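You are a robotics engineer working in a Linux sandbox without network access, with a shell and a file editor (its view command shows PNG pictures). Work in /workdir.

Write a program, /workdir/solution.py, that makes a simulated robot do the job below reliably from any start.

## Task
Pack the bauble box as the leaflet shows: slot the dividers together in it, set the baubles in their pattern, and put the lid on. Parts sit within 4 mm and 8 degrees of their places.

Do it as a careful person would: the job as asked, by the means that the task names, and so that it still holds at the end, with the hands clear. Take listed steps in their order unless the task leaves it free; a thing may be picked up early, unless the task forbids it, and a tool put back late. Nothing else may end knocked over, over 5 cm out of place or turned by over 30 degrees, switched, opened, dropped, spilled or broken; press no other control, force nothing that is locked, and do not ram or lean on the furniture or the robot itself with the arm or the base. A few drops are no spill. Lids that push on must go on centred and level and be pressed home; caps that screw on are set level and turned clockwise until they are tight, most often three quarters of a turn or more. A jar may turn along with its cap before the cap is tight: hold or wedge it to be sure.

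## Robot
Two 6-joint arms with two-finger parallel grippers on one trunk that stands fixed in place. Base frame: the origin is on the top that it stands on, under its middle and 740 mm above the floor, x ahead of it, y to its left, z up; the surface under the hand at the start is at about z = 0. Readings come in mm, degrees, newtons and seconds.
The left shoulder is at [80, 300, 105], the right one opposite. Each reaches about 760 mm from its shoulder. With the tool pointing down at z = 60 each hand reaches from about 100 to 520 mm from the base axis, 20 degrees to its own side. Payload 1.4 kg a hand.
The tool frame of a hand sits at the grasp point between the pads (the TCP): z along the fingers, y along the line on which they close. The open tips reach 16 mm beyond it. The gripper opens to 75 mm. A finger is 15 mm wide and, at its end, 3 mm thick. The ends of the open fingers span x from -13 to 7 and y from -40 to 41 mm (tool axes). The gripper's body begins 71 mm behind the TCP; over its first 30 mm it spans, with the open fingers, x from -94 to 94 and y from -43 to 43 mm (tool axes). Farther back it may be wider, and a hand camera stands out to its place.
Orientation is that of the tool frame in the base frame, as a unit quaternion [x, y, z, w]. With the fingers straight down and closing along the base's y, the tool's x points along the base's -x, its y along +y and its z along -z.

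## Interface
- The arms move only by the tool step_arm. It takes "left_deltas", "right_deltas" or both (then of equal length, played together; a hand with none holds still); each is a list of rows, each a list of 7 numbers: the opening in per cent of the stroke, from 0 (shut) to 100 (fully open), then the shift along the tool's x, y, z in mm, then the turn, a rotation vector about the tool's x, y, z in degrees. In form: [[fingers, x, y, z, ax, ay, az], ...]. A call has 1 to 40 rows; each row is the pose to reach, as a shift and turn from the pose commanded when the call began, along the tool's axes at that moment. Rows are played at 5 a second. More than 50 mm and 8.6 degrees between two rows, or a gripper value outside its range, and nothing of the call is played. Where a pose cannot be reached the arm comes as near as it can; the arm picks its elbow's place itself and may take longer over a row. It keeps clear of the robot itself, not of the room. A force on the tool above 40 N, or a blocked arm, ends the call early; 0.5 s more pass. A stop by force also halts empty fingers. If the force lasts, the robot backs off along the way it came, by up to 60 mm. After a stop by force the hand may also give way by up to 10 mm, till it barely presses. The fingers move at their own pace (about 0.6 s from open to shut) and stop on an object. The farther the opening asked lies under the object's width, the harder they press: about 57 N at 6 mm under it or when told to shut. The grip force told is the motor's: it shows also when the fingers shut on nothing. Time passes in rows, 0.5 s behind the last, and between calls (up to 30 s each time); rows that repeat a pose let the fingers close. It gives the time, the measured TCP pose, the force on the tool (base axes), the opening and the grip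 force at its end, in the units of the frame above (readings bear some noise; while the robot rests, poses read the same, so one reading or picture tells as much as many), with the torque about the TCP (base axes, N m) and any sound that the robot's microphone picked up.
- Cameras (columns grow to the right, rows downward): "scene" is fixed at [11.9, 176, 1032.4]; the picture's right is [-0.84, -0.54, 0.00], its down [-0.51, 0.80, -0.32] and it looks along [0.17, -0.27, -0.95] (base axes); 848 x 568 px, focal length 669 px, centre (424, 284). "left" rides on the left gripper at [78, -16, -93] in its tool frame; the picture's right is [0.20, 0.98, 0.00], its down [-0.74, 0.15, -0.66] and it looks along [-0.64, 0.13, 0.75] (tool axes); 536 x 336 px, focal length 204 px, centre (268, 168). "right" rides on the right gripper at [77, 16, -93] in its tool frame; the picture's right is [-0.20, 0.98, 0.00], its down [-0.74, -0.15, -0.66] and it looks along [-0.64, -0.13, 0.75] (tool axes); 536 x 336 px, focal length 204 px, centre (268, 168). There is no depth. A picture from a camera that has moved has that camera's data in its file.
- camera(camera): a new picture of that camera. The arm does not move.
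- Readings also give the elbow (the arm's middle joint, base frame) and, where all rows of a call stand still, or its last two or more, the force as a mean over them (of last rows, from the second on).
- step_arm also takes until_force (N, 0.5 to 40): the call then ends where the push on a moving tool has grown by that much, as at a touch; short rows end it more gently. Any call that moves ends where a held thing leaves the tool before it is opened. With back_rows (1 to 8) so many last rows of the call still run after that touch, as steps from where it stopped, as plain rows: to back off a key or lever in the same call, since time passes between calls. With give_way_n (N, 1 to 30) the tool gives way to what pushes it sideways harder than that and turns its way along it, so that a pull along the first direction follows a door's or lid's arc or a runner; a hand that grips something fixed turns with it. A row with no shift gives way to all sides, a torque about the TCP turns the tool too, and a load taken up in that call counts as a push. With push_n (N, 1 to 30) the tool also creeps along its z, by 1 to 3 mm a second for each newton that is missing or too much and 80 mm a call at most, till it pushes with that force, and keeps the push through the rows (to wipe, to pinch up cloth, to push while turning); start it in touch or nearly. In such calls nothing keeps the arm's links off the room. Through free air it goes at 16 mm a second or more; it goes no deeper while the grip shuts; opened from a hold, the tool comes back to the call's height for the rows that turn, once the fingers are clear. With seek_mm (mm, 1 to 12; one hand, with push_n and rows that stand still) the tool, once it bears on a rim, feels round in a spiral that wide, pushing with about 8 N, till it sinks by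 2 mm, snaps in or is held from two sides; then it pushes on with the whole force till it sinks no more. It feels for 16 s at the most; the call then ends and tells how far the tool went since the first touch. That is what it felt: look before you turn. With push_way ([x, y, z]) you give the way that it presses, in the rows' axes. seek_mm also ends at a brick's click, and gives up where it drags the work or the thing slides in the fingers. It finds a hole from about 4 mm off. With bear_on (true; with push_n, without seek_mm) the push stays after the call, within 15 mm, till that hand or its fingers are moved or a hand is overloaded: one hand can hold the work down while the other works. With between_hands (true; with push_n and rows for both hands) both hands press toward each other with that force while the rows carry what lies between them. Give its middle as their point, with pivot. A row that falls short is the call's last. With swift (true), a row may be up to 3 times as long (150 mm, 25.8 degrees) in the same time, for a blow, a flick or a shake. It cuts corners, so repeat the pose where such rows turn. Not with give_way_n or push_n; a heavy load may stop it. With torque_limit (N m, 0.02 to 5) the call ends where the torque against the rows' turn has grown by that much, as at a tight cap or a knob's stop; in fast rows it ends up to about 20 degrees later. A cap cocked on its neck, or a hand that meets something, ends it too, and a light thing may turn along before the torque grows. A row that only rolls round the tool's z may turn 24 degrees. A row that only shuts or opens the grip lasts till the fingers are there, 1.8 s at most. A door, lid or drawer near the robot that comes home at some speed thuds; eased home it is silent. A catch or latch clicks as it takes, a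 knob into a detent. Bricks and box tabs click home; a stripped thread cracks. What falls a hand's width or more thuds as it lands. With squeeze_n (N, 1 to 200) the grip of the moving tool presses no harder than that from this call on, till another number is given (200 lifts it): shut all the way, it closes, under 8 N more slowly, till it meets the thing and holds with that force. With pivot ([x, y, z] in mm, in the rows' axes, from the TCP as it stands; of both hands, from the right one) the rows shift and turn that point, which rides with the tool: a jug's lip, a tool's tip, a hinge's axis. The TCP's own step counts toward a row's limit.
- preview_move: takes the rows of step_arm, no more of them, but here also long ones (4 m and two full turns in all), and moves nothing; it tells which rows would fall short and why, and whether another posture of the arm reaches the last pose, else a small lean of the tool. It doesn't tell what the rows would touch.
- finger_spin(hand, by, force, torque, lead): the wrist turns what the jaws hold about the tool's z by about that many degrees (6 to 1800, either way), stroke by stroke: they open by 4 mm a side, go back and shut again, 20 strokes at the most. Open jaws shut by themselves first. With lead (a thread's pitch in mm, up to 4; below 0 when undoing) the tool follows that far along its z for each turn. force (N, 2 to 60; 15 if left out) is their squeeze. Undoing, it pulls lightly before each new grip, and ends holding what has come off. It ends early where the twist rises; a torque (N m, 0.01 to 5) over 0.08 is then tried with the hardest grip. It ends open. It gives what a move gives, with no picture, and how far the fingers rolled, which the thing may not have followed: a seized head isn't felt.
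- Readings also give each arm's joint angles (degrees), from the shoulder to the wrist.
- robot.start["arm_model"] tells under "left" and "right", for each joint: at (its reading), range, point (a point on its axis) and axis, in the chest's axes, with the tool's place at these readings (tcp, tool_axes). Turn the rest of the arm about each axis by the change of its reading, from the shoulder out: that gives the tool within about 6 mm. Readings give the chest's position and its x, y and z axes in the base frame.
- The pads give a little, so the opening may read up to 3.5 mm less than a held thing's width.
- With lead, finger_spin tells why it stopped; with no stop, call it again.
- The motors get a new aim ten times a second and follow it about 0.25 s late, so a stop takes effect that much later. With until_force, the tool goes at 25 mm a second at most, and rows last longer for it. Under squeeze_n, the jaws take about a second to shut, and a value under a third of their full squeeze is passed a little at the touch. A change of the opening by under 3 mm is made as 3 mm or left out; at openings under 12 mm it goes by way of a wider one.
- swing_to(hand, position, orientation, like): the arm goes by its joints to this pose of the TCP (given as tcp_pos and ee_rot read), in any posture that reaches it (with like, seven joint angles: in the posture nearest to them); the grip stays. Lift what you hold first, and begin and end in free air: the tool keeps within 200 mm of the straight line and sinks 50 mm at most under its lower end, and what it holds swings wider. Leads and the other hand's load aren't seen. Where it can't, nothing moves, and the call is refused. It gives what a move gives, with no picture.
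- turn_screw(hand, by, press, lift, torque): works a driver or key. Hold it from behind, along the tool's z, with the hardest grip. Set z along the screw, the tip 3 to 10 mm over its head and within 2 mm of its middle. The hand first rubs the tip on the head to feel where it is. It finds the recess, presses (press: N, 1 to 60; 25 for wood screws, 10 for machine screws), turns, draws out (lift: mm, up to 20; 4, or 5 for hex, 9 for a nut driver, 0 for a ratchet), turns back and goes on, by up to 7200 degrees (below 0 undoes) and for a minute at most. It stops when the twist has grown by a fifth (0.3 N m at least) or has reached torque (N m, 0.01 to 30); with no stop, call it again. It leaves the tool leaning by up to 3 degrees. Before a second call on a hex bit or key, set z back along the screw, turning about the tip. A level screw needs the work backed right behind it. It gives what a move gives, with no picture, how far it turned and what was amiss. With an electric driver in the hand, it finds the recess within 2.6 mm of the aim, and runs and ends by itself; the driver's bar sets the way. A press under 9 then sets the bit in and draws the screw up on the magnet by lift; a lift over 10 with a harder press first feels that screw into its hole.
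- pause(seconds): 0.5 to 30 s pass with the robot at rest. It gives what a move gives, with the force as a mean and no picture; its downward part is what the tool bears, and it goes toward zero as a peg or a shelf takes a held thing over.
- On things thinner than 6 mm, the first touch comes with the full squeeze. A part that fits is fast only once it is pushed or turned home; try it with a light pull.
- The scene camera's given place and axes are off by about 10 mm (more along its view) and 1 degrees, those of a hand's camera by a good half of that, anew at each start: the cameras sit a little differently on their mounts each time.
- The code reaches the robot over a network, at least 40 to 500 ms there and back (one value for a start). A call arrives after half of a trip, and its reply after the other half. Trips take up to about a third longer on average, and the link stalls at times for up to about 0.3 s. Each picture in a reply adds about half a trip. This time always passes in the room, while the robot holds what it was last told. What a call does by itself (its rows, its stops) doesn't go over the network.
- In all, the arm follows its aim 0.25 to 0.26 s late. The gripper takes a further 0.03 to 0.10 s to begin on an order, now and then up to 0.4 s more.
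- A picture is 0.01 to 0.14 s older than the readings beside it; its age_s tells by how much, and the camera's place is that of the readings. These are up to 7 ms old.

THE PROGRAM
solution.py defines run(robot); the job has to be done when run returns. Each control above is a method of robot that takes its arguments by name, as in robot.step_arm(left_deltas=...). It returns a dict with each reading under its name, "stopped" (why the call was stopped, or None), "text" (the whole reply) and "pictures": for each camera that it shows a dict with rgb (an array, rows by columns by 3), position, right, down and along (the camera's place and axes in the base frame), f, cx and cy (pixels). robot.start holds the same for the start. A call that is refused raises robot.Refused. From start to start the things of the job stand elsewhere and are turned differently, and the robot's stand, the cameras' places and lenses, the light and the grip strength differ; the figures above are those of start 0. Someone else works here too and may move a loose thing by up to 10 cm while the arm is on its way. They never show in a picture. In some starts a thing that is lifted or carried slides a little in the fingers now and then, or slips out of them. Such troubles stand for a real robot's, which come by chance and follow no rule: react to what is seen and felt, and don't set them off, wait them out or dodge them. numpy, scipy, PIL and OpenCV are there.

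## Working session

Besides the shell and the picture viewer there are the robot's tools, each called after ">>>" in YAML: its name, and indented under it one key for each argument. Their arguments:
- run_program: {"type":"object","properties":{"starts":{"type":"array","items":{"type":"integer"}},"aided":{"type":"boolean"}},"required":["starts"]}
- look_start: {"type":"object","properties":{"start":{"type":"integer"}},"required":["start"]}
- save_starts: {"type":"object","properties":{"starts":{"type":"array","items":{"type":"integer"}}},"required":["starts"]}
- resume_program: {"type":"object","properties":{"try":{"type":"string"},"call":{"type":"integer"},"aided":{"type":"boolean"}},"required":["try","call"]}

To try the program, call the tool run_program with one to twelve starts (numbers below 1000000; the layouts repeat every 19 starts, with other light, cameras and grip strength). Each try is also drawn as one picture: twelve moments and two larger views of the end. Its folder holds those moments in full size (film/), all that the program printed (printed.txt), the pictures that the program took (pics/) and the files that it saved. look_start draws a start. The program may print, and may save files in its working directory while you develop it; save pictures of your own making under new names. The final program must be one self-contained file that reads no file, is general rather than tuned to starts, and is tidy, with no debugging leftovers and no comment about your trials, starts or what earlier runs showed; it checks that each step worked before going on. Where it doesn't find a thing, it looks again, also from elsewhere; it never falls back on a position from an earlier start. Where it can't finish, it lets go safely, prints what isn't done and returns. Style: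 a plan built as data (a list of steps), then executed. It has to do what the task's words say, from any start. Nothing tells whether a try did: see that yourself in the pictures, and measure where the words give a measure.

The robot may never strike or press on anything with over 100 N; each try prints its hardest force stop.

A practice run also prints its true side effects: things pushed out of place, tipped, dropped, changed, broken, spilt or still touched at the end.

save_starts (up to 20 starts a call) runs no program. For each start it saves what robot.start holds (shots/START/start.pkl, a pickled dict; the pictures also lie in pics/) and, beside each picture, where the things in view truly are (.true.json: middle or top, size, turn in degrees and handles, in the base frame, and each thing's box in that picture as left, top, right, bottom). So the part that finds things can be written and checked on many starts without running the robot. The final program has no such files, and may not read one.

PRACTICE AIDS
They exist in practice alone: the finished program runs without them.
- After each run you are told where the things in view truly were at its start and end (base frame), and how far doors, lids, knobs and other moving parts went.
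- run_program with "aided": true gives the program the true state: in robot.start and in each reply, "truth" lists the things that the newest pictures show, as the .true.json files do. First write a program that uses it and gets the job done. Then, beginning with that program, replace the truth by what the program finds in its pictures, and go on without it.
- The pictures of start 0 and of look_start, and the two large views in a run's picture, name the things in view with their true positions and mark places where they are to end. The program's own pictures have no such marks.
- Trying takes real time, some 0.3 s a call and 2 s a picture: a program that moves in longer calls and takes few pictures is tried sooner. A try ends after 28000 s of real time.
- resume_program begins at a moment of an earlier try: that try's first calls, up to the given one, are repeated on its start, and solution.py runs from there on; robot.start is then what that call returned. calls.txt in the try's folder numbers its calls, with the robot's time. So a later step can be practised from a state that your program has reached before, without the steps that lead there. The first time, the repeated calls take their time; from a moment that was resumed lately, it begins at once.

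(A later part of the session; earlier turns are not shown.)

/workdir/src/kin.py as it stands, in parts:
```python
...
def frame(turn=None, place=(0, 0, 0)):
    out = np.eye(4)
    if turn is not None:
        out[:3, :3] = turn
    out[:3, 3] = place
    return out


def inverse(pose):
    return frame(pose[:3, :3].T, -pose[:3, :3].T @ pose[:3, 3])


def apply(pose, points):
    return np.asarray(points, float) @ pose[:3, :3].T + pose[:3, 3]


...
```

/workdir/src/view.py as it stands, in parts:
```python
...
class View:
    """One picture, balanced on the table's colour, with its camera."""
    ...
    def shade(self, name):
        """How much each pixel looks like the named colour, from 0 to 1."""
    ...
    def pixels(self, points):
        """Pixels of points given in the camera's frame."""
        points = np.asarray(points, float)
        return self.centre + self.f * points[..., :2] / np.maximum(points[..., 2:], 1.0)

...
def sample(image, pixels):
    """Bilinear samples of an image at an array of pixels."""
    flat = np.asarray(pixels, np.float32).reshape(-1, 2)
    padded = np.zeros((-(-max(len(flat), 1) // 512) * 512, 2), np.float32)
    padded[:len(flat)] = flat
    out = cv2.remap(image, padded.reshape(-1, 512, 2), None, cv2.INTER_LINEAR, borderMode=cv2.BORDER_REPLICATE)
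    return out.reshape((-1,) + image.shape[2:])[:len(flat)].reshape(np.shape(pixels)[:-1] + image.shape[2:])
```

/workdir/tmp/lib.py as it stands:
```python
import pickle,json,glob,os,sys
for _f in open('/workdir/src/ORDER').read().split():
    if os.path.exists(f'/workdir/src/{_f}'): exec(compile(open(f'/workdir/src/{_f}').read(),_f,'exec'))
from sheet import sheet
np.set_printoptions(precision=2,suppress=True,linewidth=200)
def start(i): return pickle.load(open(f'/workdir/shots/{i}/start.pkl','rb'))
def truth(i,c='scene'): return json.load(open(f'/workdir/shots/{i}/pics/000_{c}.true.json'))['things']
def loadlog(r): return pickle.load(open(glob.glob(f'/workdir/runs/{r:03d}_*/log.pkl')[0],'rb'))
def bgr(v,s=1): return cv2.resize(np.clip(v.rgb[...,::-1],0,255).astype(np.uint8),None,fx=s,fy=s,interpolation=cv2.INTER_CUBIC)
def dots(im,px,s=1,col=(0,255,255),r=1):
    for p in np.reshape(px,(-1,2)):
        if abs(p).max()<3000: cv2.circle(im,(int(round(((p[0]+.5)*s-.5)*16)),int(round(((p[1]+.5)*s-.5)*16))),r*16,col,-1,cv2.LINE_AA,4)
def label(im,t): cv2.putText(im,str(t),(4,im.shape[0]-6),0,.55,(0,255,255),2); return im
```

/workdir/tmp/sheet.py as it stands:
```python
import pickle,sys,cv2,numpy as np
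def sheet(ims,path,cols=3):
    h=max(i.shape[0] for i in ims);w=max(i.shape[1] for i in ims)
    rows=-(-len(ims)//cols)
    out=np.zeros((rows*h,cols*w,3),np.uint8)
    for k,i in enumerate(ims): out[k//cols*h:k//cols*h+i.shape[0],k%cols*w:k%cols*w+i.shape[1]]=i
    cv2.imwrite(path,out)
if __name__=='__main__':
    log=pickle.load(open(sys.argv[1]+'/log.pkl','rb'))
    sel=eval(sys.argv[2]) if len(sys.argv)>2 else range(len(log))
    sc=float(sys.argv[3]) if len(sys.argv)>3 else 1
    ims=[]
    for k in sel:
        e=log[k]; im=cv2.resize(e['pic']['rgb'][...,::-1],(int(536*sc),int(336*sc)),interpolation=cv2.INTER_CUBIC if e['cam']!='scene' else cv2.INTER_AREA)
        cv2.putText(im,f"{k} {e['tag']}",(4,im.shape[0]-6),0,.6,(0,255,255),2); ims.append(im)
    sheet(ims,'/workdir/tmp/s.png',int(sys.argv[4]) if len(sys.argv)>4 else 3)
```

View /workdir/tmp/s.png

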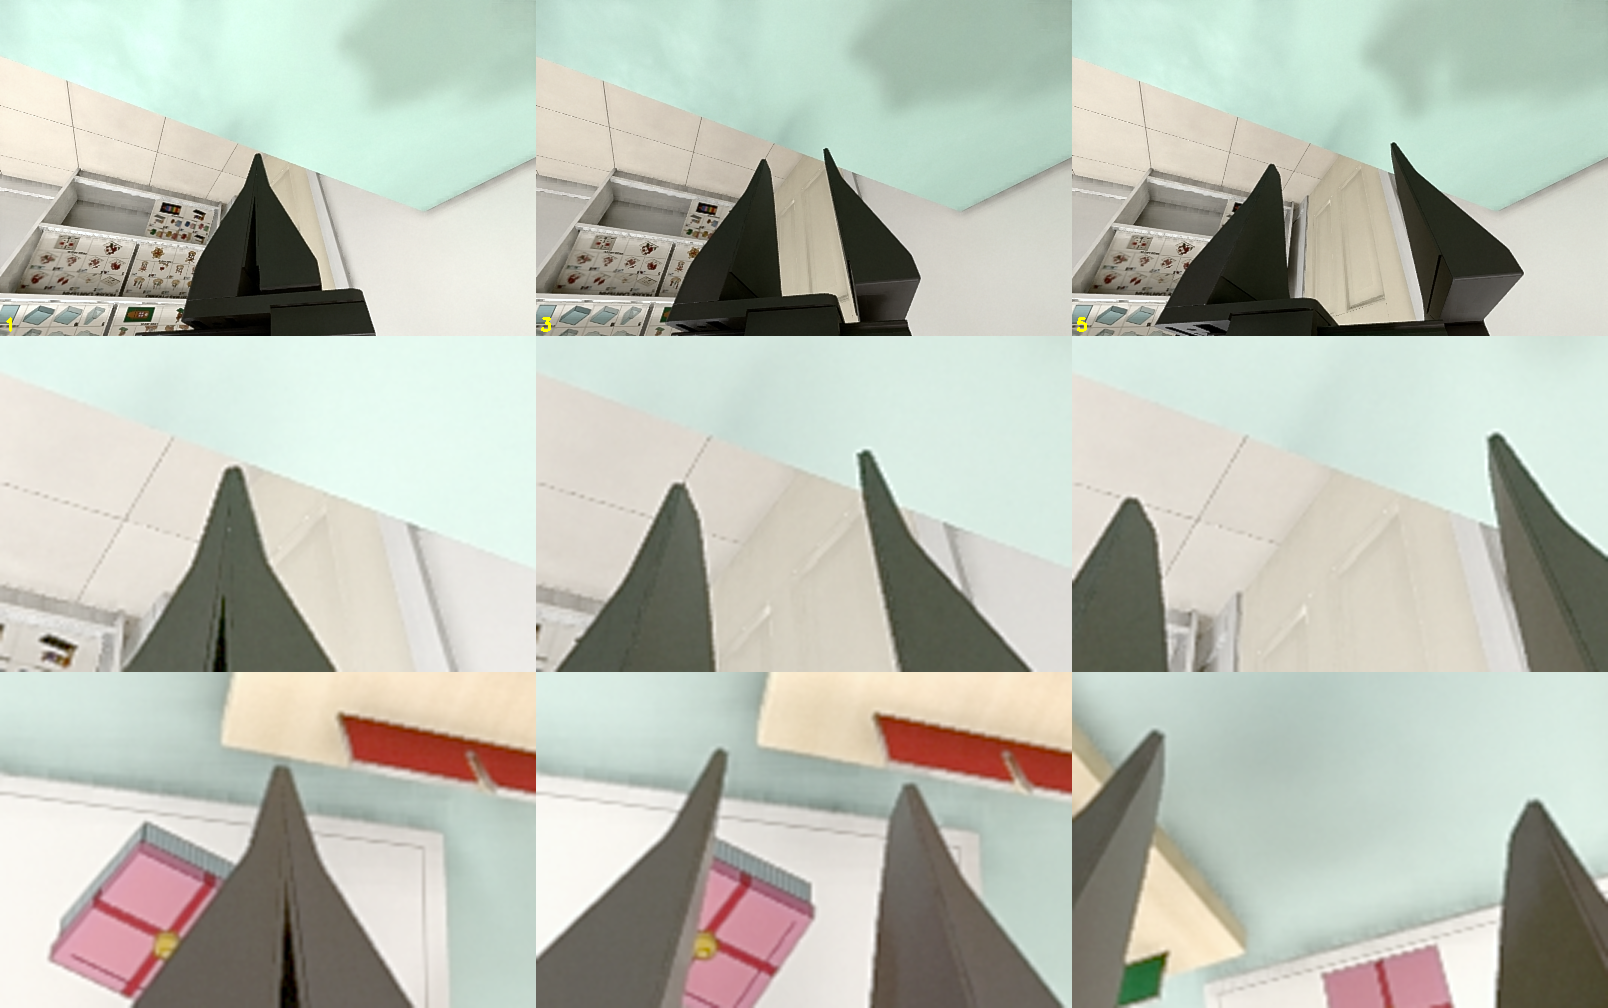

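```bash
cd /workdir; cat > src/tips.py <<'E'


def find_tip(view, guess):
    """Pixel of the end of the dark finger that lies near the guess, or None."""
    x0, y0 = int(guess[0]) - 32, int(guess[1]) - 32
    patch = cv2.resize(view.grey[y0:y0 + 80, x0:x0 + 64], None, fx=4, fy=4, interpolation=cv2.INTER_CUBIC)
    black = cv2.resize(view.shade("black")[y0:y0 + 80, x0:x0 + 64], None, fx=4, fy=4) > 0.5
    count, labels, stats, _ = cv2.connectedComponentsWithStats(black.astype(np.uint8))
    rooted = [k for k in range(1, count) if stats[k, 1] + stats[k, 3] == len(labels) and stats[k, 1] > 8]
    if not rooted:
        return None
    finger = labels == max(rooted, key=lambda k: stats[k, 3])
    row = int(np.argmax(finger.any(axis=1)))
    column = int(np.mean(np.nonzero(finger[row])[0]))
    if row < 20 or row > 280 or not 30 < column < 226:
        return None
    near = patch[row - 20:row + 28, column - 28:column + 28]
    behind, dark = near[:8], np.percentile(near[-12:], 10)
    if behind.std() > 0.06 * view.level or behind.mean() < dark + 0.35 * view.level:
        return None
    inside = near < (behind.mean() + dark) / 2
    top = int(np.argmax(inside.any(axis=1)))
    across = np.nonzero(inside[min(top + 6, len(inside) - 1)])[0]
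    if not 6 <= len(across) <= 36:
        return None
    return np.array([x0 + (column - 28 + across.mean() + 0.5) / 4 - 0.5, y0 + (row - 20 + top) / 4 - 0.5])
E
echo "kin.py view.py fit.py box.py tips.py" > src/ORDER
cat > tmp/t9.py <<'E'
from lib import *
from scipy.optimize import least_squares
def tcp(r,s): return frame(Rotation.from_quat(r[s+'_ee_rot']).as_matrix(),r[s+'_tcp_pos'])
ims=[];rows=[]
for i in range(19):
    s=start(i)
    for side in ('left','right'):
        v=View(s['pictures'][side]); M=inverse(tcp(s,side))@v.pose
        px=[]
        for sg in (-1,1):
            g=v.pixels(apply(inverse(M),[6,sg*39,15])); p=find_tip(v,g); px.append(p)
            im=bgr(v,4); 
            if p is not None: dots(im,p,4,(0,0,255),2)
            dots(im,g,4,(0,255,255),2); c=((p if p is not None else g)*4).astype(int); ims.append(label(im[c[1]-50:c[1]+50,c[0]-50:c[0]+50].copy(),i))
        if px[0] is not None and px[1] is not None:
            f=lambda x:np.concatenate([v.pixels(apply(inverse(M),[x[0],x[1]+sg*39,x[2]]))-p for sg,p in zip((-1,1),px)])
            r=least_squares(f,[6,0,15]); rows.append(r.x); print(i,side,round(v.f),M[:3,3],r.x,r.fun)
print(np.mean(rows,0),np.std(rows,0))
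sheet(ims,'tmp/s.png',16)
q=pickle.load(open('runs/008_start12/q.pkl','rb'))
prev={}
for tag,side,t,qc,qr,qi in q:
    if side in prev: print(tag[:8].ljust(8),side[0],(qc-prev[side]).round(1),(qc-qi).round(2))
    prev[side]=qc
E
python3 tmp/t9.py
```

```text
0 left 204 [ 77.13 -16.01 -93.95] [10.03 -0.75 20.22] [ 0.06 -0.34 -0.07  0.37]
1 left 204 [ 77.96 -16.69 -94.16] [ 6.45 -4.01 14.03] [-0.07  0.41  0.08 -0.44]
1 right 204 [ 76.52  16.11 -91.46] [-3.44 -1.71 26.91] [ 0.05  0.29 -0.05 -0.27]
2 left 204 [ 76.93 -15.71 -93.96] [ 9.13 -0.39  8.79] [-0.03  0.15  0.03 -0.16]
2 right 204 [ 77.09  15.79 -92.78] [ 1.33  2.71 15.17] [-0.03 -0.16  0.02  0.15]
4 left 204 [ 77.63 -15.6  -94.21] [-1.89  3.61 19.16] [-0.  0.  0. -0.]
4 right 204 [ 76.97  16.36 -92.84] [ 6.44 -2.   16.1 ] [-0.01 -0.08  0.01  0.07]
5 left 204 [ 77.88 -15.75 -94.24] [ 3.52  4.13 16.09] [ 0.07 -0.41 -0.08  0.45]
6 left 204 [ 77.06 -16.32 -94.13] [ 0.28  6.55 24.54] [ 0.08 -0.44 -0.08  0.47]
6 right 204 [ 77.84  15.5  -92.64] [16.09  1.12 12.69] [ 0.12  0.67 -0.11 -0.62]
8 left 204 [ 78.35 -15.8  -94.13] [ 9.32  1.07 11.4 ] [-0.12  0.67  0.13 -0.72]
9 right 204 [ 77.84  16.24 -92.73] [ 2.36 -2.15 24.92] [-0.04 -0.22  0.04  0.2 ]
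10 right 204 [ 77.77  16.39 -92.9 ] [ 3.67 -5.15  9.32] [-0.11 -0.67  0.1   0.62]
11 right 204 [ 77.29  15.8  -92.95] [ 8.79 -0.37 15.64] [ 0.08  0.43 -0.07 -0.4 ]
12 left 204 [ 77.57 -15.85 -94.29] [-4.74  1.95 22.24] [ 0.11 -0.68 -0.12  0.73]
13 right 204 [ 77.41  16.12 -92.81] [  7.9  -12.57  16.61] [-0.06 -0.34  0.05  0.31]
14 left 204 [ 77.97 -15.91 -93.98] [ 0.19 -0.26 25.01] [ 0.09 -0.55 -0.1   0.59]
14 right 204 [ 77.08  16.35 -92.8 ] [ 5.78 -3.28 17.87] [-0.13 -0.75  0.12  0.7 ]
15 left 204 [ 76.63 -16.35 -94.18] [ 4.27  1.21 10.07] [-0.    0.03  0.   -0.03]
16 right 204 [ 76.9   16.1  -92.71] [12.17 -4.34 15.96] [-0.18 -0.98  0.16  0.9 ]
18 right 204 [ 77.4   15.91 -92.82] [ 5.52 -1.   14.95] [-0.05 -0.3   0.05  0.27]
[ 4.91 -0.74 17.03] [5.1  3.9  5.21]Traceback (most recent call last):
  File "/workdir/tmp/t9.py", line 23, in <module>
    if side in prev: print(tag[:8].ljust(8),side[0],(qc-prev[side]).round(1),(qc-qi).round(2))
                           ^^^^^^^^^^^^^
AttributeError: 'tuple' object has no attribute 'ljust'
```

View /workdir/tmp/s.png

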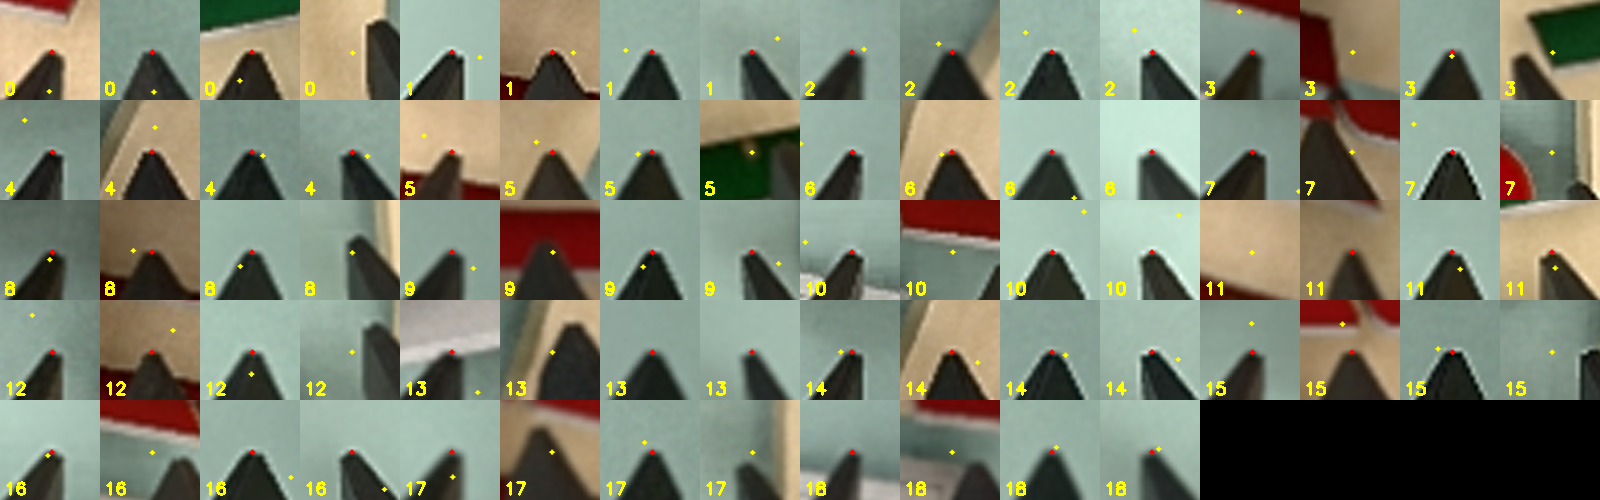

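```bash
cd /workdir; cat > tmp/t10.py <<'E'
from lib import *
q=pickle.load(open('runs/008_start12/q.pkl','rb'))
prev={}
np.set_printoptions(formatter={'float':lambda x:'%6.2f'%x})
for tag,side,t,qc,qr,qi in q:
    if side in prev: print(str(tag)[:16].ljust(16),side[0],(qc-prev[side]).round(1),(qc-qi).round(2), np.abs(qr-qi).max().round(2))
    prev[side]=qc
E
python3 tmp/t10.py; python3 tmp/t3.py | grep -v '^ \[' | head -30; sed -n 1,40p tmp/t2.py
```

```text
(0, 2)           r [  2.00  -0.00   0.00  -0.00   0.00   0.00] [  0.18   0.37   0.21   0.14  -0.66  -0.34] 0.08
(0, 2.3)         r [  0.30   0.00   0.00   0.00   0.00  -0.00] [  0.25   0.30   0.28   0.01  -0.32  -0.34] 0.05
(0, 2.6)         r [  0.30   0.00   0.00   0.00   0.00   0.00] [  0.14   0.38   0.13   0.18  -0.32  -0.40] 0.14
(0, 2.3)         r [ -0.30   0.00   0.00   0.00   0.00  -0.00] [ -0.10   0.28   0.18   0.12  -0.32  -0.34] 0.1
(0, 2.0)         r [ -0.30   0.00   0.00   0.00   0.00   0.00] [ -0.25   0.34   0.12   0.13  -0.32  -0.19] 0.15
(0, 1.7)         r [ -0.30   0.00  -0.00  -0.00   0.00  -0.00] [ -0.29   0.14   0.29  -0.07  -0.21  -0.06] 0.1
(0, 1.4)         r [ -0.30   0.00   0.00   0.00   0.00  -0.00] [ -0.13   0.12   0.26   0.08  -0.09  -0.05] 0.11
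(0, 1.1)         r [ -0.30  -0.00   0.00   0.00   0.00   0.00] [ -0.27   0.17   0.17   0.12  -0.21  -0.01] 0.09
(0, 0.8)         r [ -0.30   0.00   0.00   0.00   0.00  -0.00] [ -0.40   0.16   0.17   0.02  -0.21  -0.06] 0.09
(0, 0.5)         r [ -0.30   0.00   0.00   0.00   0.00   0.00] [ -0.20   0.08   0.26   0.02  -0.21  -0.14] 0.11
(0, -2)          r [ -2.50   0.00   0.00   0.00   0.00  -0.00] [ -0.16   0.05   0.30   0.00  -0.09  -0.01] 0.06
(0, 0)           r [  2.00   0.00   0.00   0.00   0.00  -0.00] [  0.38   0.09   0.22   0.03  -0.09  -0.10] 0.04
(0, 'pause')     r [  0.00   0.00   0.00   0.00   0.00   0.00] [  0.15   0.08   0.21   0.06  -0.21  -0.09] 0.11
(1, 2)           r [  0.00   2.00   0.00  -0.00   0.00   0.00] [  0.04   0.91   0.07   0.11  -0.17  -0.09] 0.07
(1, 2.3)         r [ -0.00   0.30  -0.00   0.00   0.00  -0.00] [  0.16   0.29   0.13  -0.07  -0.12  -0.08] 0.1
(1, 2.6)         r [  0.00   0.30  -0.00   0.00   0.00   0.00] [  0.06   0.50   0.05  -0.01  -0.13  -0.18] 0.12
(1, 2.3)         r [ -0.00  -0.30   0.00  -0.00   0.00   0.00] [  0.05   0.25   0.02  -0.03  -0.13  -0.20] 0.16
(1, 2.0)         r [  0.00  -0.30   0.00  -0.00   0.00   0.00] [  0.01  -0.09   0.07  -0.03  -0.13  -0.12] 0.04
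(1, 1.7)         r [ -0.00  -0.30  -0.00   0.00   0.00  -0.00] [  0.10  -0.44   0.14  -0.06  -0.13  -0.14] 0.09
(1, 1.4)         r [  0.00  -0.30   0.00   0.00   0.00   0.00] [  0.05  -0.65   0.09  -0.09  -0.13  -0.20] 0.14
(1, 1.1)         r [  0.00  -0.30   0.00   0.00   0.00   0.00] [  0.05  -0.66   0.07   0.09  -0.10  -0.09] 0.13
(1, 0.8)         r [  0.00  -0.30   0.00   0.00   0.00   0.00] [  0.08  -1.00   0.12  -0.04   0.01  -0.05] 0.11
(1, 0.5)         r [  0.00  -0.30  -0.00  -0.00   0.00   0.00] [  0.00  -0.89   0.13   0.01  -0.08  -0.13] 0.06
(1, -2)          r [ -0.00  -2.50  -0.00   0.00   0.00  -0.00] [ -0.00  -0.79   0.21  -0.04  -0.15  -0.13] 0.07
(1, 0)           r [ -0.00   2.00   0.00  -0.00   0.00  -0.00] [  0.01   0.70   0.07   0.15  -0.06  -0.12] 0.11
(1, 'pause')     r [  0.00   0.00   0.00   0.00   0.00   0.00] [  0.06   0.64   0.10   0.07  -0.07  -0.19] 0.05
(2, 2)           r [  0.00  -0.00   2.00  -0.00   0.00   0.00] [ -0.01   0.38   0.59   0.01  -0.18  -0.14] 0.08
(2, 2.3)         r [ -0.00   0.00   0.30   0.00   0.00  -0.00] [ -0.03   0.43   0.50   0.00  -0.08  -0.16] 0.05
(2, 2.6)         r [  0.00  -0.00   0.30   0.00   0.00   0.00] [  0.14   0.07   0.70  -0.23  -0.01  -0.10] 0.1
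(2, 2.3)         r [ -0.00   0.00  -0.30  -0.00   0.00  -0.00] [  0.11   0.04   0.34  -0.03  -0.00  -0.25] 0.19
(2, 2.0)         r [  0.00  -0.00  -0.30  -0.00   0.00   0.00] [ -0.03  -0.06   0.13  -0.13  -0.12  -0.28] 0.12
(2, 1.7)         r [ -0.00   0.00  -0.30   0.00   0.00  -0.00] [ -0.05   0.00  -0.17  -0.20  -0.01  -0.18] 0.05
(2, 1.4)         r [  0.00   0.00  -0.30   0.00   0.00   0.00] [  0.08   0.02  -0.33  -0.13   0.00  -0.17] 0.07
(2, 1.1)         r [  0.00  -0.00  -0.30  -0.00   0.00   0.00] [ -0.08  -0.04  -0.52  -0.17  -0.11  -0.21] 0.05
(2, 0.8)         r [ -0.00   0.00  -0.30   0.00   0.00  -0.00] [  0.04   0.09  -0.69   0.02   0.03  -0.20] 0.1
(2, 0.5)         r [  0.00   0.00  -0.30  -0.00   0.00   0.00] [ -0.06   0.03  -0.08  -0.13  -0.04  -0.19] 0.06
(2, -2)          r [ -0.00   0.00  -2.50   0.00   0.00  -0.00] [  0.03  -0.07  -0.17  -0.04   0.10  -0.21] 0.1
(2, 0)           r [ -0.00  -0.00   2.00  -0.00   0.00  -0.00] [ -0.03  -0.04   1.01   0.07  -0.05  -0.27] 0.07
(2, 'pause')     r [  0.00   0.00   0.00   0.00   0.00   0.00] [  0.03  -0.08   0.99   0.00   0.06  -0.22] 0.09
(3, 2)           r [  0.00   0.00   0.00   2.00   0.00   0.00] [ -0.07  -0.13   0.96   0.14  -0.06  -0.20] 0.11
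(3, 2.3)         r [ -0.00   0.00  -0.00   0.30   0.00  -0.00] [  0.09  -0.06   0.54   0.55   0.04  -0.15] 0.06
(3, 2.6)         r [  0.00  -0.00   0.00   0.30   0.00   0.00] [  0.12  -0.04   0.42   0.49   0.01  -0.24] 0.08
(3, 2.3)         r [ -0.00   0.00  -0.00  -0.30   0.00  -0.00] [  0.04  -0.13   0.51  -0.03  -0.00  -0.21] 0.08
(3, 2.0)         r [  0.00  -0.00   0.00  -0.30   0.00   0.00] [ -0.13  -0.09   0.55  -0.29  -0.11  -0.27] 0.15
(3, 1.7)         r [ -0.00   0.00   0.00  -0.30   0.00  -0.00] [ -0.08  -0.09   0.55  -0.59  -0.11  -0.32] 0.17
(3, 1.4)         r [  0.00   0.00   0.00  -0.30   0.00   0.00] [  0.12  -0.03   0.37  -0.32   0.03  -0.12] 0.09
(3, 1.1)         r [  0.00   0.00  -0.00  -0.30   0.00   0.00] [  0.12  -0.09   0.41  -0.72   0.02  -0.13] 0.07
(3, 0.8)         r [  0.00  -0.00   0.00  -0.30   0.00   0.00] [  0.06  -0.06   0.45  -0.63   0.05  -0.18] 0.05
(3, 0.5)         r [  0.00   0.00   0.00  -0.30   0.00  -0.00] [  0.12  -0.08   0.45  -0.91   0.05  -0.12] 0.06
(3, -2)          r [ -0.00   0.00   0.00  -2.50   0.00  -0.00] [  0.08  -0.05   0.31  -0.31   0.01  -0.05] 0.09
(3, 0)           r [  0.00   0.00   0.00   2.00   0.00   0.00] [  0.09  -0.01   0.01   0.35   0.02  -0.04] 0.1
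(3, 'pause')     r [  0.00   0.00   0.00   0.00   0.00   0.00] [  0.09  -0.08   0.03   0.27   0.01  -0.04] 0.05
(4, 2)           r [  0.00   0.00   0.00   0.00   2.00   0.00] [  0.12  -0.09   0.09   0.21   0.52  -0.01] 0.08
(4, 2.3)         r [  0.00   0.00   0.00   0.00   0.30  -0.00] [  0.03  -0.09   0.10   0.22   0.48  -0.10] 0.08
(4, 2.6)         r [  0.00   0.00   0.00   0.00   0.30   0.00] [  0.11  -0.01   0.04   0.21   0.55  -0.02] 0.07
(4, 2.3)         r [  0.00   0.00   0.00   0.00  -0.30   0.00] [  0.21   0.01   0.01   0.23   0.36   0.08] 0.12
(4, 2.0)         r [  0.00   0.00   0.00   0.00  -0.30   0.00] [  0.06  -0.06   0.08   0.22   0.06   0.05] 0.11
(4, 1.7)         r [  0.00   0.00   0.00   0.00  -0.30  -0.00] [  0.01  -0.10   0.10   0.22  -0.12  -0.12] 0.08
(4, 1.4)         r [  0.00   0.00   0.00   0.00  -0.30   0.00] [ -0.04  -0.16   0.18   0.08  -0.32  -0.06] 0.13
(4, 1.1)         r [  0.00   0.00   0.00   0.00  -0.30  -0.00] [ -0.05  -0.10   0.09   0.11  -0.62  -0.06] 0.08
(4, 0.8)         r [  0.00   0.00   0.00   0.00  -0.30   0.00] [  0.01  -0.03   0.00   0.31  -0.10   0.11] 0.07
(4, 0.5)         r [  0.00   0.00   0.00   0.00  -0.30   0.00] [ -0.07  -0.03   0.01   0.31  -0.40   0.03] 0.05
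(4, -2)          r [  0.00   0.00   0.00   0.00  -2.50   0.00] [ -0.07   0.02  -0.02   0.00  -0.28   0.03] 0.13
(4, 0)           r [  0.00   0.00   0.00   0.00   2.00  -0.00] [  0.05   0.05  -0.08   0.11   0.46   0.03] 0.16
(4, 'pause')     r [  0.00   0.00   0.00   0.00   0.00   0.00] [  0.04  -0.04   0.03  -0.03   0.57   0.13] 0.09
(5, 2)           r [  0.00   0.00   0.00   0.00   0.00   2.00] [ -0.05  -0.01  -0.01   0.12   0.35   0.10] 0.1
(5, 2.3)         r [  0.00   0.00   0.00   0.00   0.00   0.30] [  0.04  -0.01  -0.01   0.12   0.35   0.25] 0.07
(5, 2.6)         r [  0.00   0.00   0.00   0.00   0.00   0.30] [  0.06   0.01  -0.03   0.12   0.35   0.57] 0.09
(5, 2.3)         r [  0.00   0.00   0.00   0.00   0.00  -0.30] [  0.06   0.01  -0.03   0.12   0.35   0.27] 0.09
(5, 2.0)         r [  0.00   0.00   0.00   0.00   0.00  -0.30] [  0.04  -0.09   0.06   0.01   0.34   0.06] 0.04
(5, 1.7)         r [  0.00   0.00   0.00   0.00   0.00  -0.30] [  0.03   0.02  -0.04   0.12   0.35  -0.01] 0.1
(5, 1.4)         r [  0.00   0.00   0.00   0.00   0.00  -0.30] [  0.03   0.02  -0.04   0.12   0.35  -0.31] 0.1
(5, 1.1)         r [  0.00   0.00   0.00   0.00   0.00  -0.30] [  0.07   0.02  -0.03   0.10   0.35  -0.34] 0.08
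(5, 0.8)         r [  0.00   0.00   0.00   0.00   0.00  -0.30] [  0.07   0.03  -0.03   0.10   0.35  -0.41] 0.09
(5, 0.5)         r [  0.00   0.00   0.00   0.00   0.00  -0.30] [  0.10   0.03  -0.06   0.12   0.35  -0.46] 0.12
(5, -2)          r [  0.00   0.00   0.00   0.00   0.00  -2.50] [  0.12  -0.01  -0.03   0.01   0.34  -0.06] 0.1
(5, 0)           r [  0.00   0.00   0.00   0.00   0.00   2.00] [  0.13  -0.10   0.11  -0.04   0.34   0.57] 0.09
(5, 'pause')     r [  0.00   0.00   0.00   0.00   0.00   0.00] [  0.13  -0.10   0.11  -0.04   0.34   0.57] 0.09
left mount [ 77.34 -15.91 -94.06] [0.41 0.24 0.15] [-34.15 -27.7   74.78] [0.09 0.12 0.08]
 fk check [0.23 0.19 0.21] [ 0.02  0.02 -0.05]
 dq [-0.4   0.55  0.11  0.35 -0.02 -1.77] cam [  0.35  -0.09  -0.05   6.19  -3.73 -12.79] box [-0.    0.3   0.29] [0. 0. 0. 0. 0. 0.] 
  resid [0.16 0.14 0.26 0.64 0.8  0.34]
 dq [-0.4   0.62  0.16  0.22 -0.02 -1.95] cam [  0.38  -0.1   -0.05   6.12  -3.21 -13.29] box [-0.19  0.08  0.06] [-0.16  0.02  0.07 -0.04 -0.03  0.02] 
  resid [0.14 0.13 0.19 0.39 0.58 0.3 ]
[[ 0.  -0.1  0.1  0.1  0.3 -1.1 -0.3]
right mount [ 77.54  15.99 -92.77] [0.43 0.42 0.5 ] [-29.23 -36.15  96.72] [0.18 0.13 0.12]
 fk check [0.19 0.26 0.22] [-0.04  0.03 -0.  ]
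 dq [-1.82  1.08 -0.45  3.01  0.95  0.53] cam [ 0.39 -0.17 -0.09  1.65  4.29 -0.29] box [-1.03 -1.07  0.25] [0. 0. 0. 0. 0. 0.] 
  resid [0.2  0.21 0.2  0.88 0.83 0.81]
 dq [-1.78  1.17 -0.41  2.87  0.95  0.5 ] cam [ 0.38 -0.18 -0.16  1.55  4.86 -0.89] box [-0.96 -0.8   0.22] [-0.19 -0.04  0.01 -0.14 -0.03 -0.13] 
  resid [0.17 0.21 0.12 0.54 0.46 0.79]
[[29.  -0.1 -0.3  0.   0.2 -1.  -0.4]
from lib import *
out=[];ims=[]
for run,ks in ((5,list(range(0,27))+list(range(29,50))+[55,56,58]),(4,[3,4,6,15])):
  log=loadlog(run)
  for k in ks:
    e=log[k]; v=View(e['pic']); b=[t for t in e['truth'] if t['name']=='bauble box'][0]
    W=frame(rz(b['yaw']),[*b['centre'][:2],0])
    cov=cv2.dilate(v.shade('black'),np.ones((5,5),np.uint8))
    F=Fit(v,inverse(v.pose)@W,rim_edges(),[8,8,8,20,20,20],[24,10,3,2],cov)
    cam=W@inverse(F.pose)
    q=np.delete(e['reading'][e['cam']+'_joint angles'],2)
    m=misses(v,F.pose,F.rows)
    print(run,k,e['cam'][0],q.round(0),'sup %.2f rms %.2f'%(F.support,m[F.good].std()),'drot',rotvec(cam[:3,:3]@v.pose[:3,:3].T).round(1),'dpos',(cam[:3,3]-v.pose[:3,3]).round(1))
    out.append((run,k,F.pose,W))
    if k in (4,22,26,40,56,15):
        im=bgr(v,1.5); dots(im,v.pixels(apply(F.pose,F.rows[F.good,:3])),1.5)
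        for ed in rib_edges(inverse(F.pose)[:3,3]): dots(im,v.pixels(apply(F.pose,np.linspace(ed.a,ed.b,6))),1.5,(255,0,0))
        ims.append(label(im,k))
pickle.dump(out,open('tmp/boxfits.pkl','wb'))
sheet(ims[:6],'tmp/s.png',2)
```

```bash
cd /workdir; python3 tmp/sheet.py runs/005_start11 "range(50,77)" 0.75 5; python3 - <<'E'
import pickle
L=pickle.load(open('/workdir/runs/005_start11/log.pkl','rb'))
print([(k,e['tag'],e['cam']) for k,e in enumerate(L) if k>=50])
E
head -30 runs/005_start11/calls.txt; ls runs/005_start11 runs/005_start11/pics | head -30
```

```text
[(50, 'baub', 'right'), (51, 'baub', 'right'), (52, 'baub', 'right'), (53, 'grip', 'right'), (54, 'held', 'right'), (55, 'over', 'right'), (56, 'down', 'right'), (57, 'open', 'right'), (58, 'after', 'right'), (59, 'baub', 'right'), (60, 'baub', 'right'), (61, 'baub', 'right'), (62, 'grip', 'right'), (63, 'held', 'right'), (64, 'over', 'right'), (65, 'down', 'right'), (66, 'open', 'right'), (67, 'after', 'right'), (68, 'baub', 'right'), (69, 'baub', 'right'), (70, 'baub', 'right'), (71, 'grip', 'right'), (72, 'held', 'right'), (73, 'over', 'right'), (74, 'down', 'right'), (75, 'open', 'right'), (76, 'after', 'right')]
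1 1.5 s swing_to
2 1.7 s camera
3 3.6 s step_arm
4 3.9 s camera
5 5.7 s swing_to
6 6.0 s camera
7 7.2 s swing_to
8 7.5 s camera
9 8.8 s swing_to
10 9.0 s camera
11 10.3 s swing_to
12 10.5 s camera
13 11.8 s swing_to
14 12.0 s camera
15 13.3 s swing_to
16 13.5 s camera
17 14.8 s swing_to
18 15.0 s camera
19 16.3 s swing_to
20 16.5 s camera
21 17.8 s swing_to
22 18.0 s camera
23 19.4 s swing_to
24 19.6 s camera
25 21.0 s swing_to
26 21.3 s camera
27 22.7 s swing_to
28 23.0 s camera
29 24.3 s swing_to
30 24.5 s camera
runs/005_start11:
calls.txt
film
film.png
log.pkl
pics
printed.txt
solution.py

runs/005_start11/pics:
000_left.json
000_left.png
000_right.json
000_right.png
000_scene.json
000_scene.png
002_left.json
002_left.png
004_left.json
004_left.png
007_left.json
007_left.png
009_left.json
009_left.png
011_left.json
011_left.png
013_left.json
013_left.png
016_left.json
016_left.png
```

View /workdir/tmp/s.png

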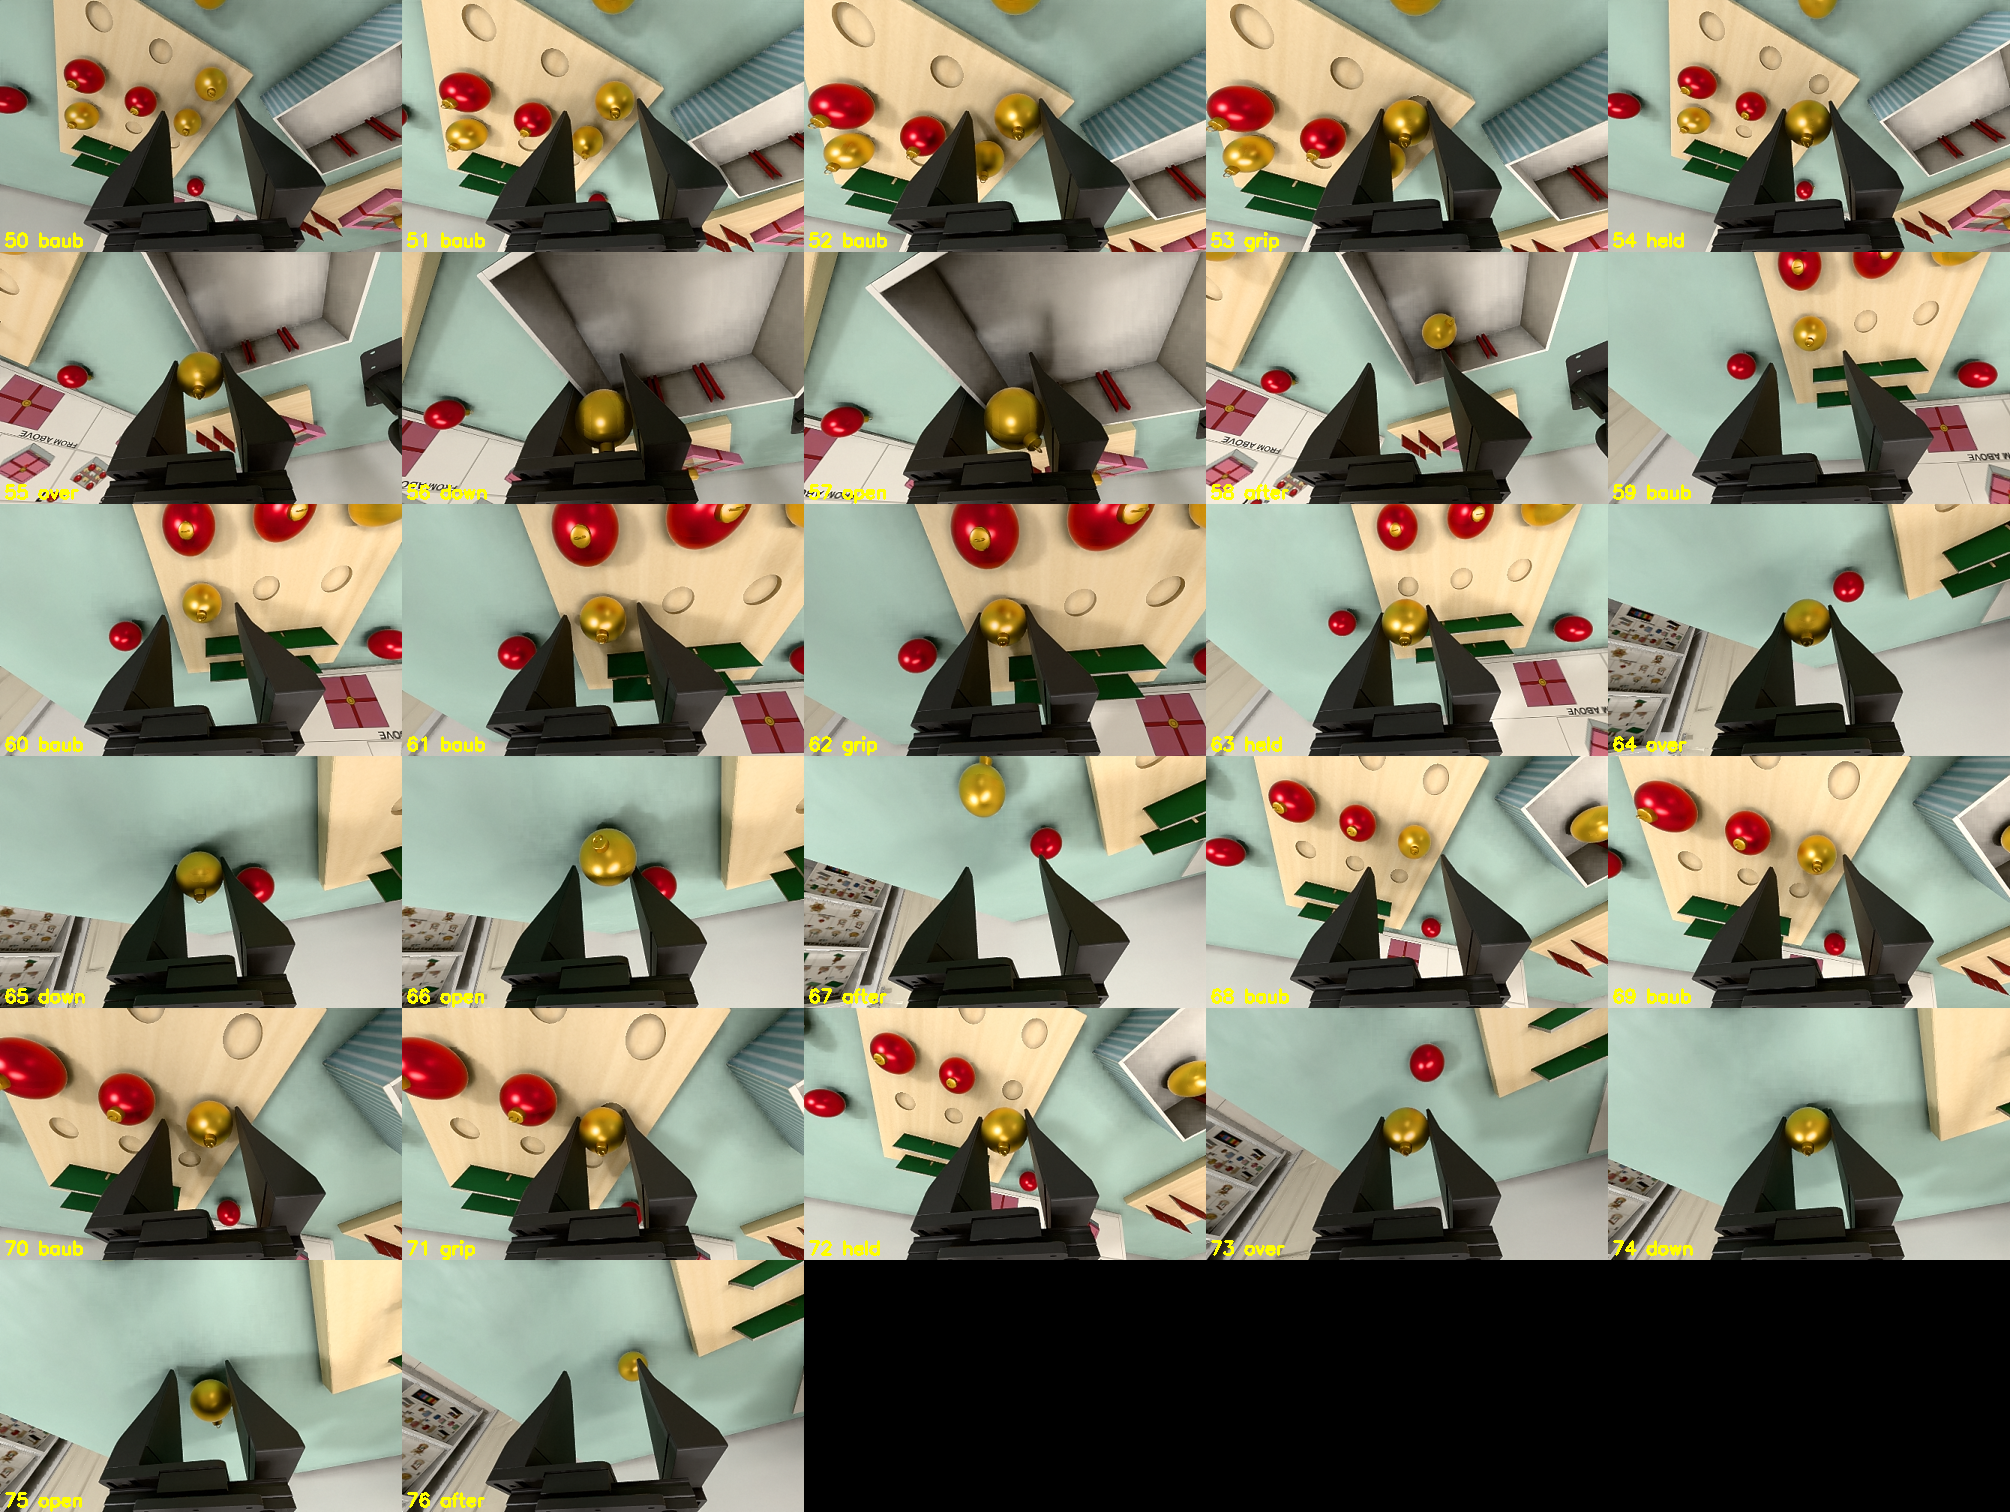

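```bash
cd /workdir; cat > tmp/t11.py <<'E'
from lib import *
ims=[]
def crops(v,T,tag,lim=260):
    for t in T:
        if not t['name'].endswith('bauble'): continue
        b=t.get('box')
        if not b: continue
        w=max(b[2]-b[0],b[3]-b[1])
        if w<26 or min(b[0],b[1])<3 or b[2]>532 or b[3]>200: continue
        c=np.array([(b[0]+b[2])/2,(b[1]+b[3])/2]); h=w*0.7
        M=np.array([[80/h,0,80-80/h*c[0]],[0,80/h,80-80/h*c[1]]])
        im=cv2.warpAffine(np.clip(v.rgb[...,::-1],0,255).astype(np.uint8),M,(160,160),flags=cv2.INTER_CUBIC)
        ims.append((t['name'][0],label(im,f"{tag} {int(t['tilt'])} {w}")))
for r in (5,6,8,4):
    for k,e in enumerate(loadlog(r)):
        if e['cam']!='scene' and e['truth']: crops(View(e['pic']),e['truth'],f'{r}.{k}')
for i in range(19):
    crops(View(start(i)['pictures']['right']),truth(i,'right'),f's{i}')
import random; random.seed(1)
print({c:sum(a==c for a,_ in ims) for c in 'rgs'})
out=[]
for c,n in (('g',36),('s',24),('r',12)):
    l=[b for a,b in ims if a==c]; out+=random.sample(l,min(n,len(l)))
sheet(out,'tmp/s.png',12)
E
python3 tmp/t11.py
```

```text
{'r': 9, 'g': 7, 's': 0}
```

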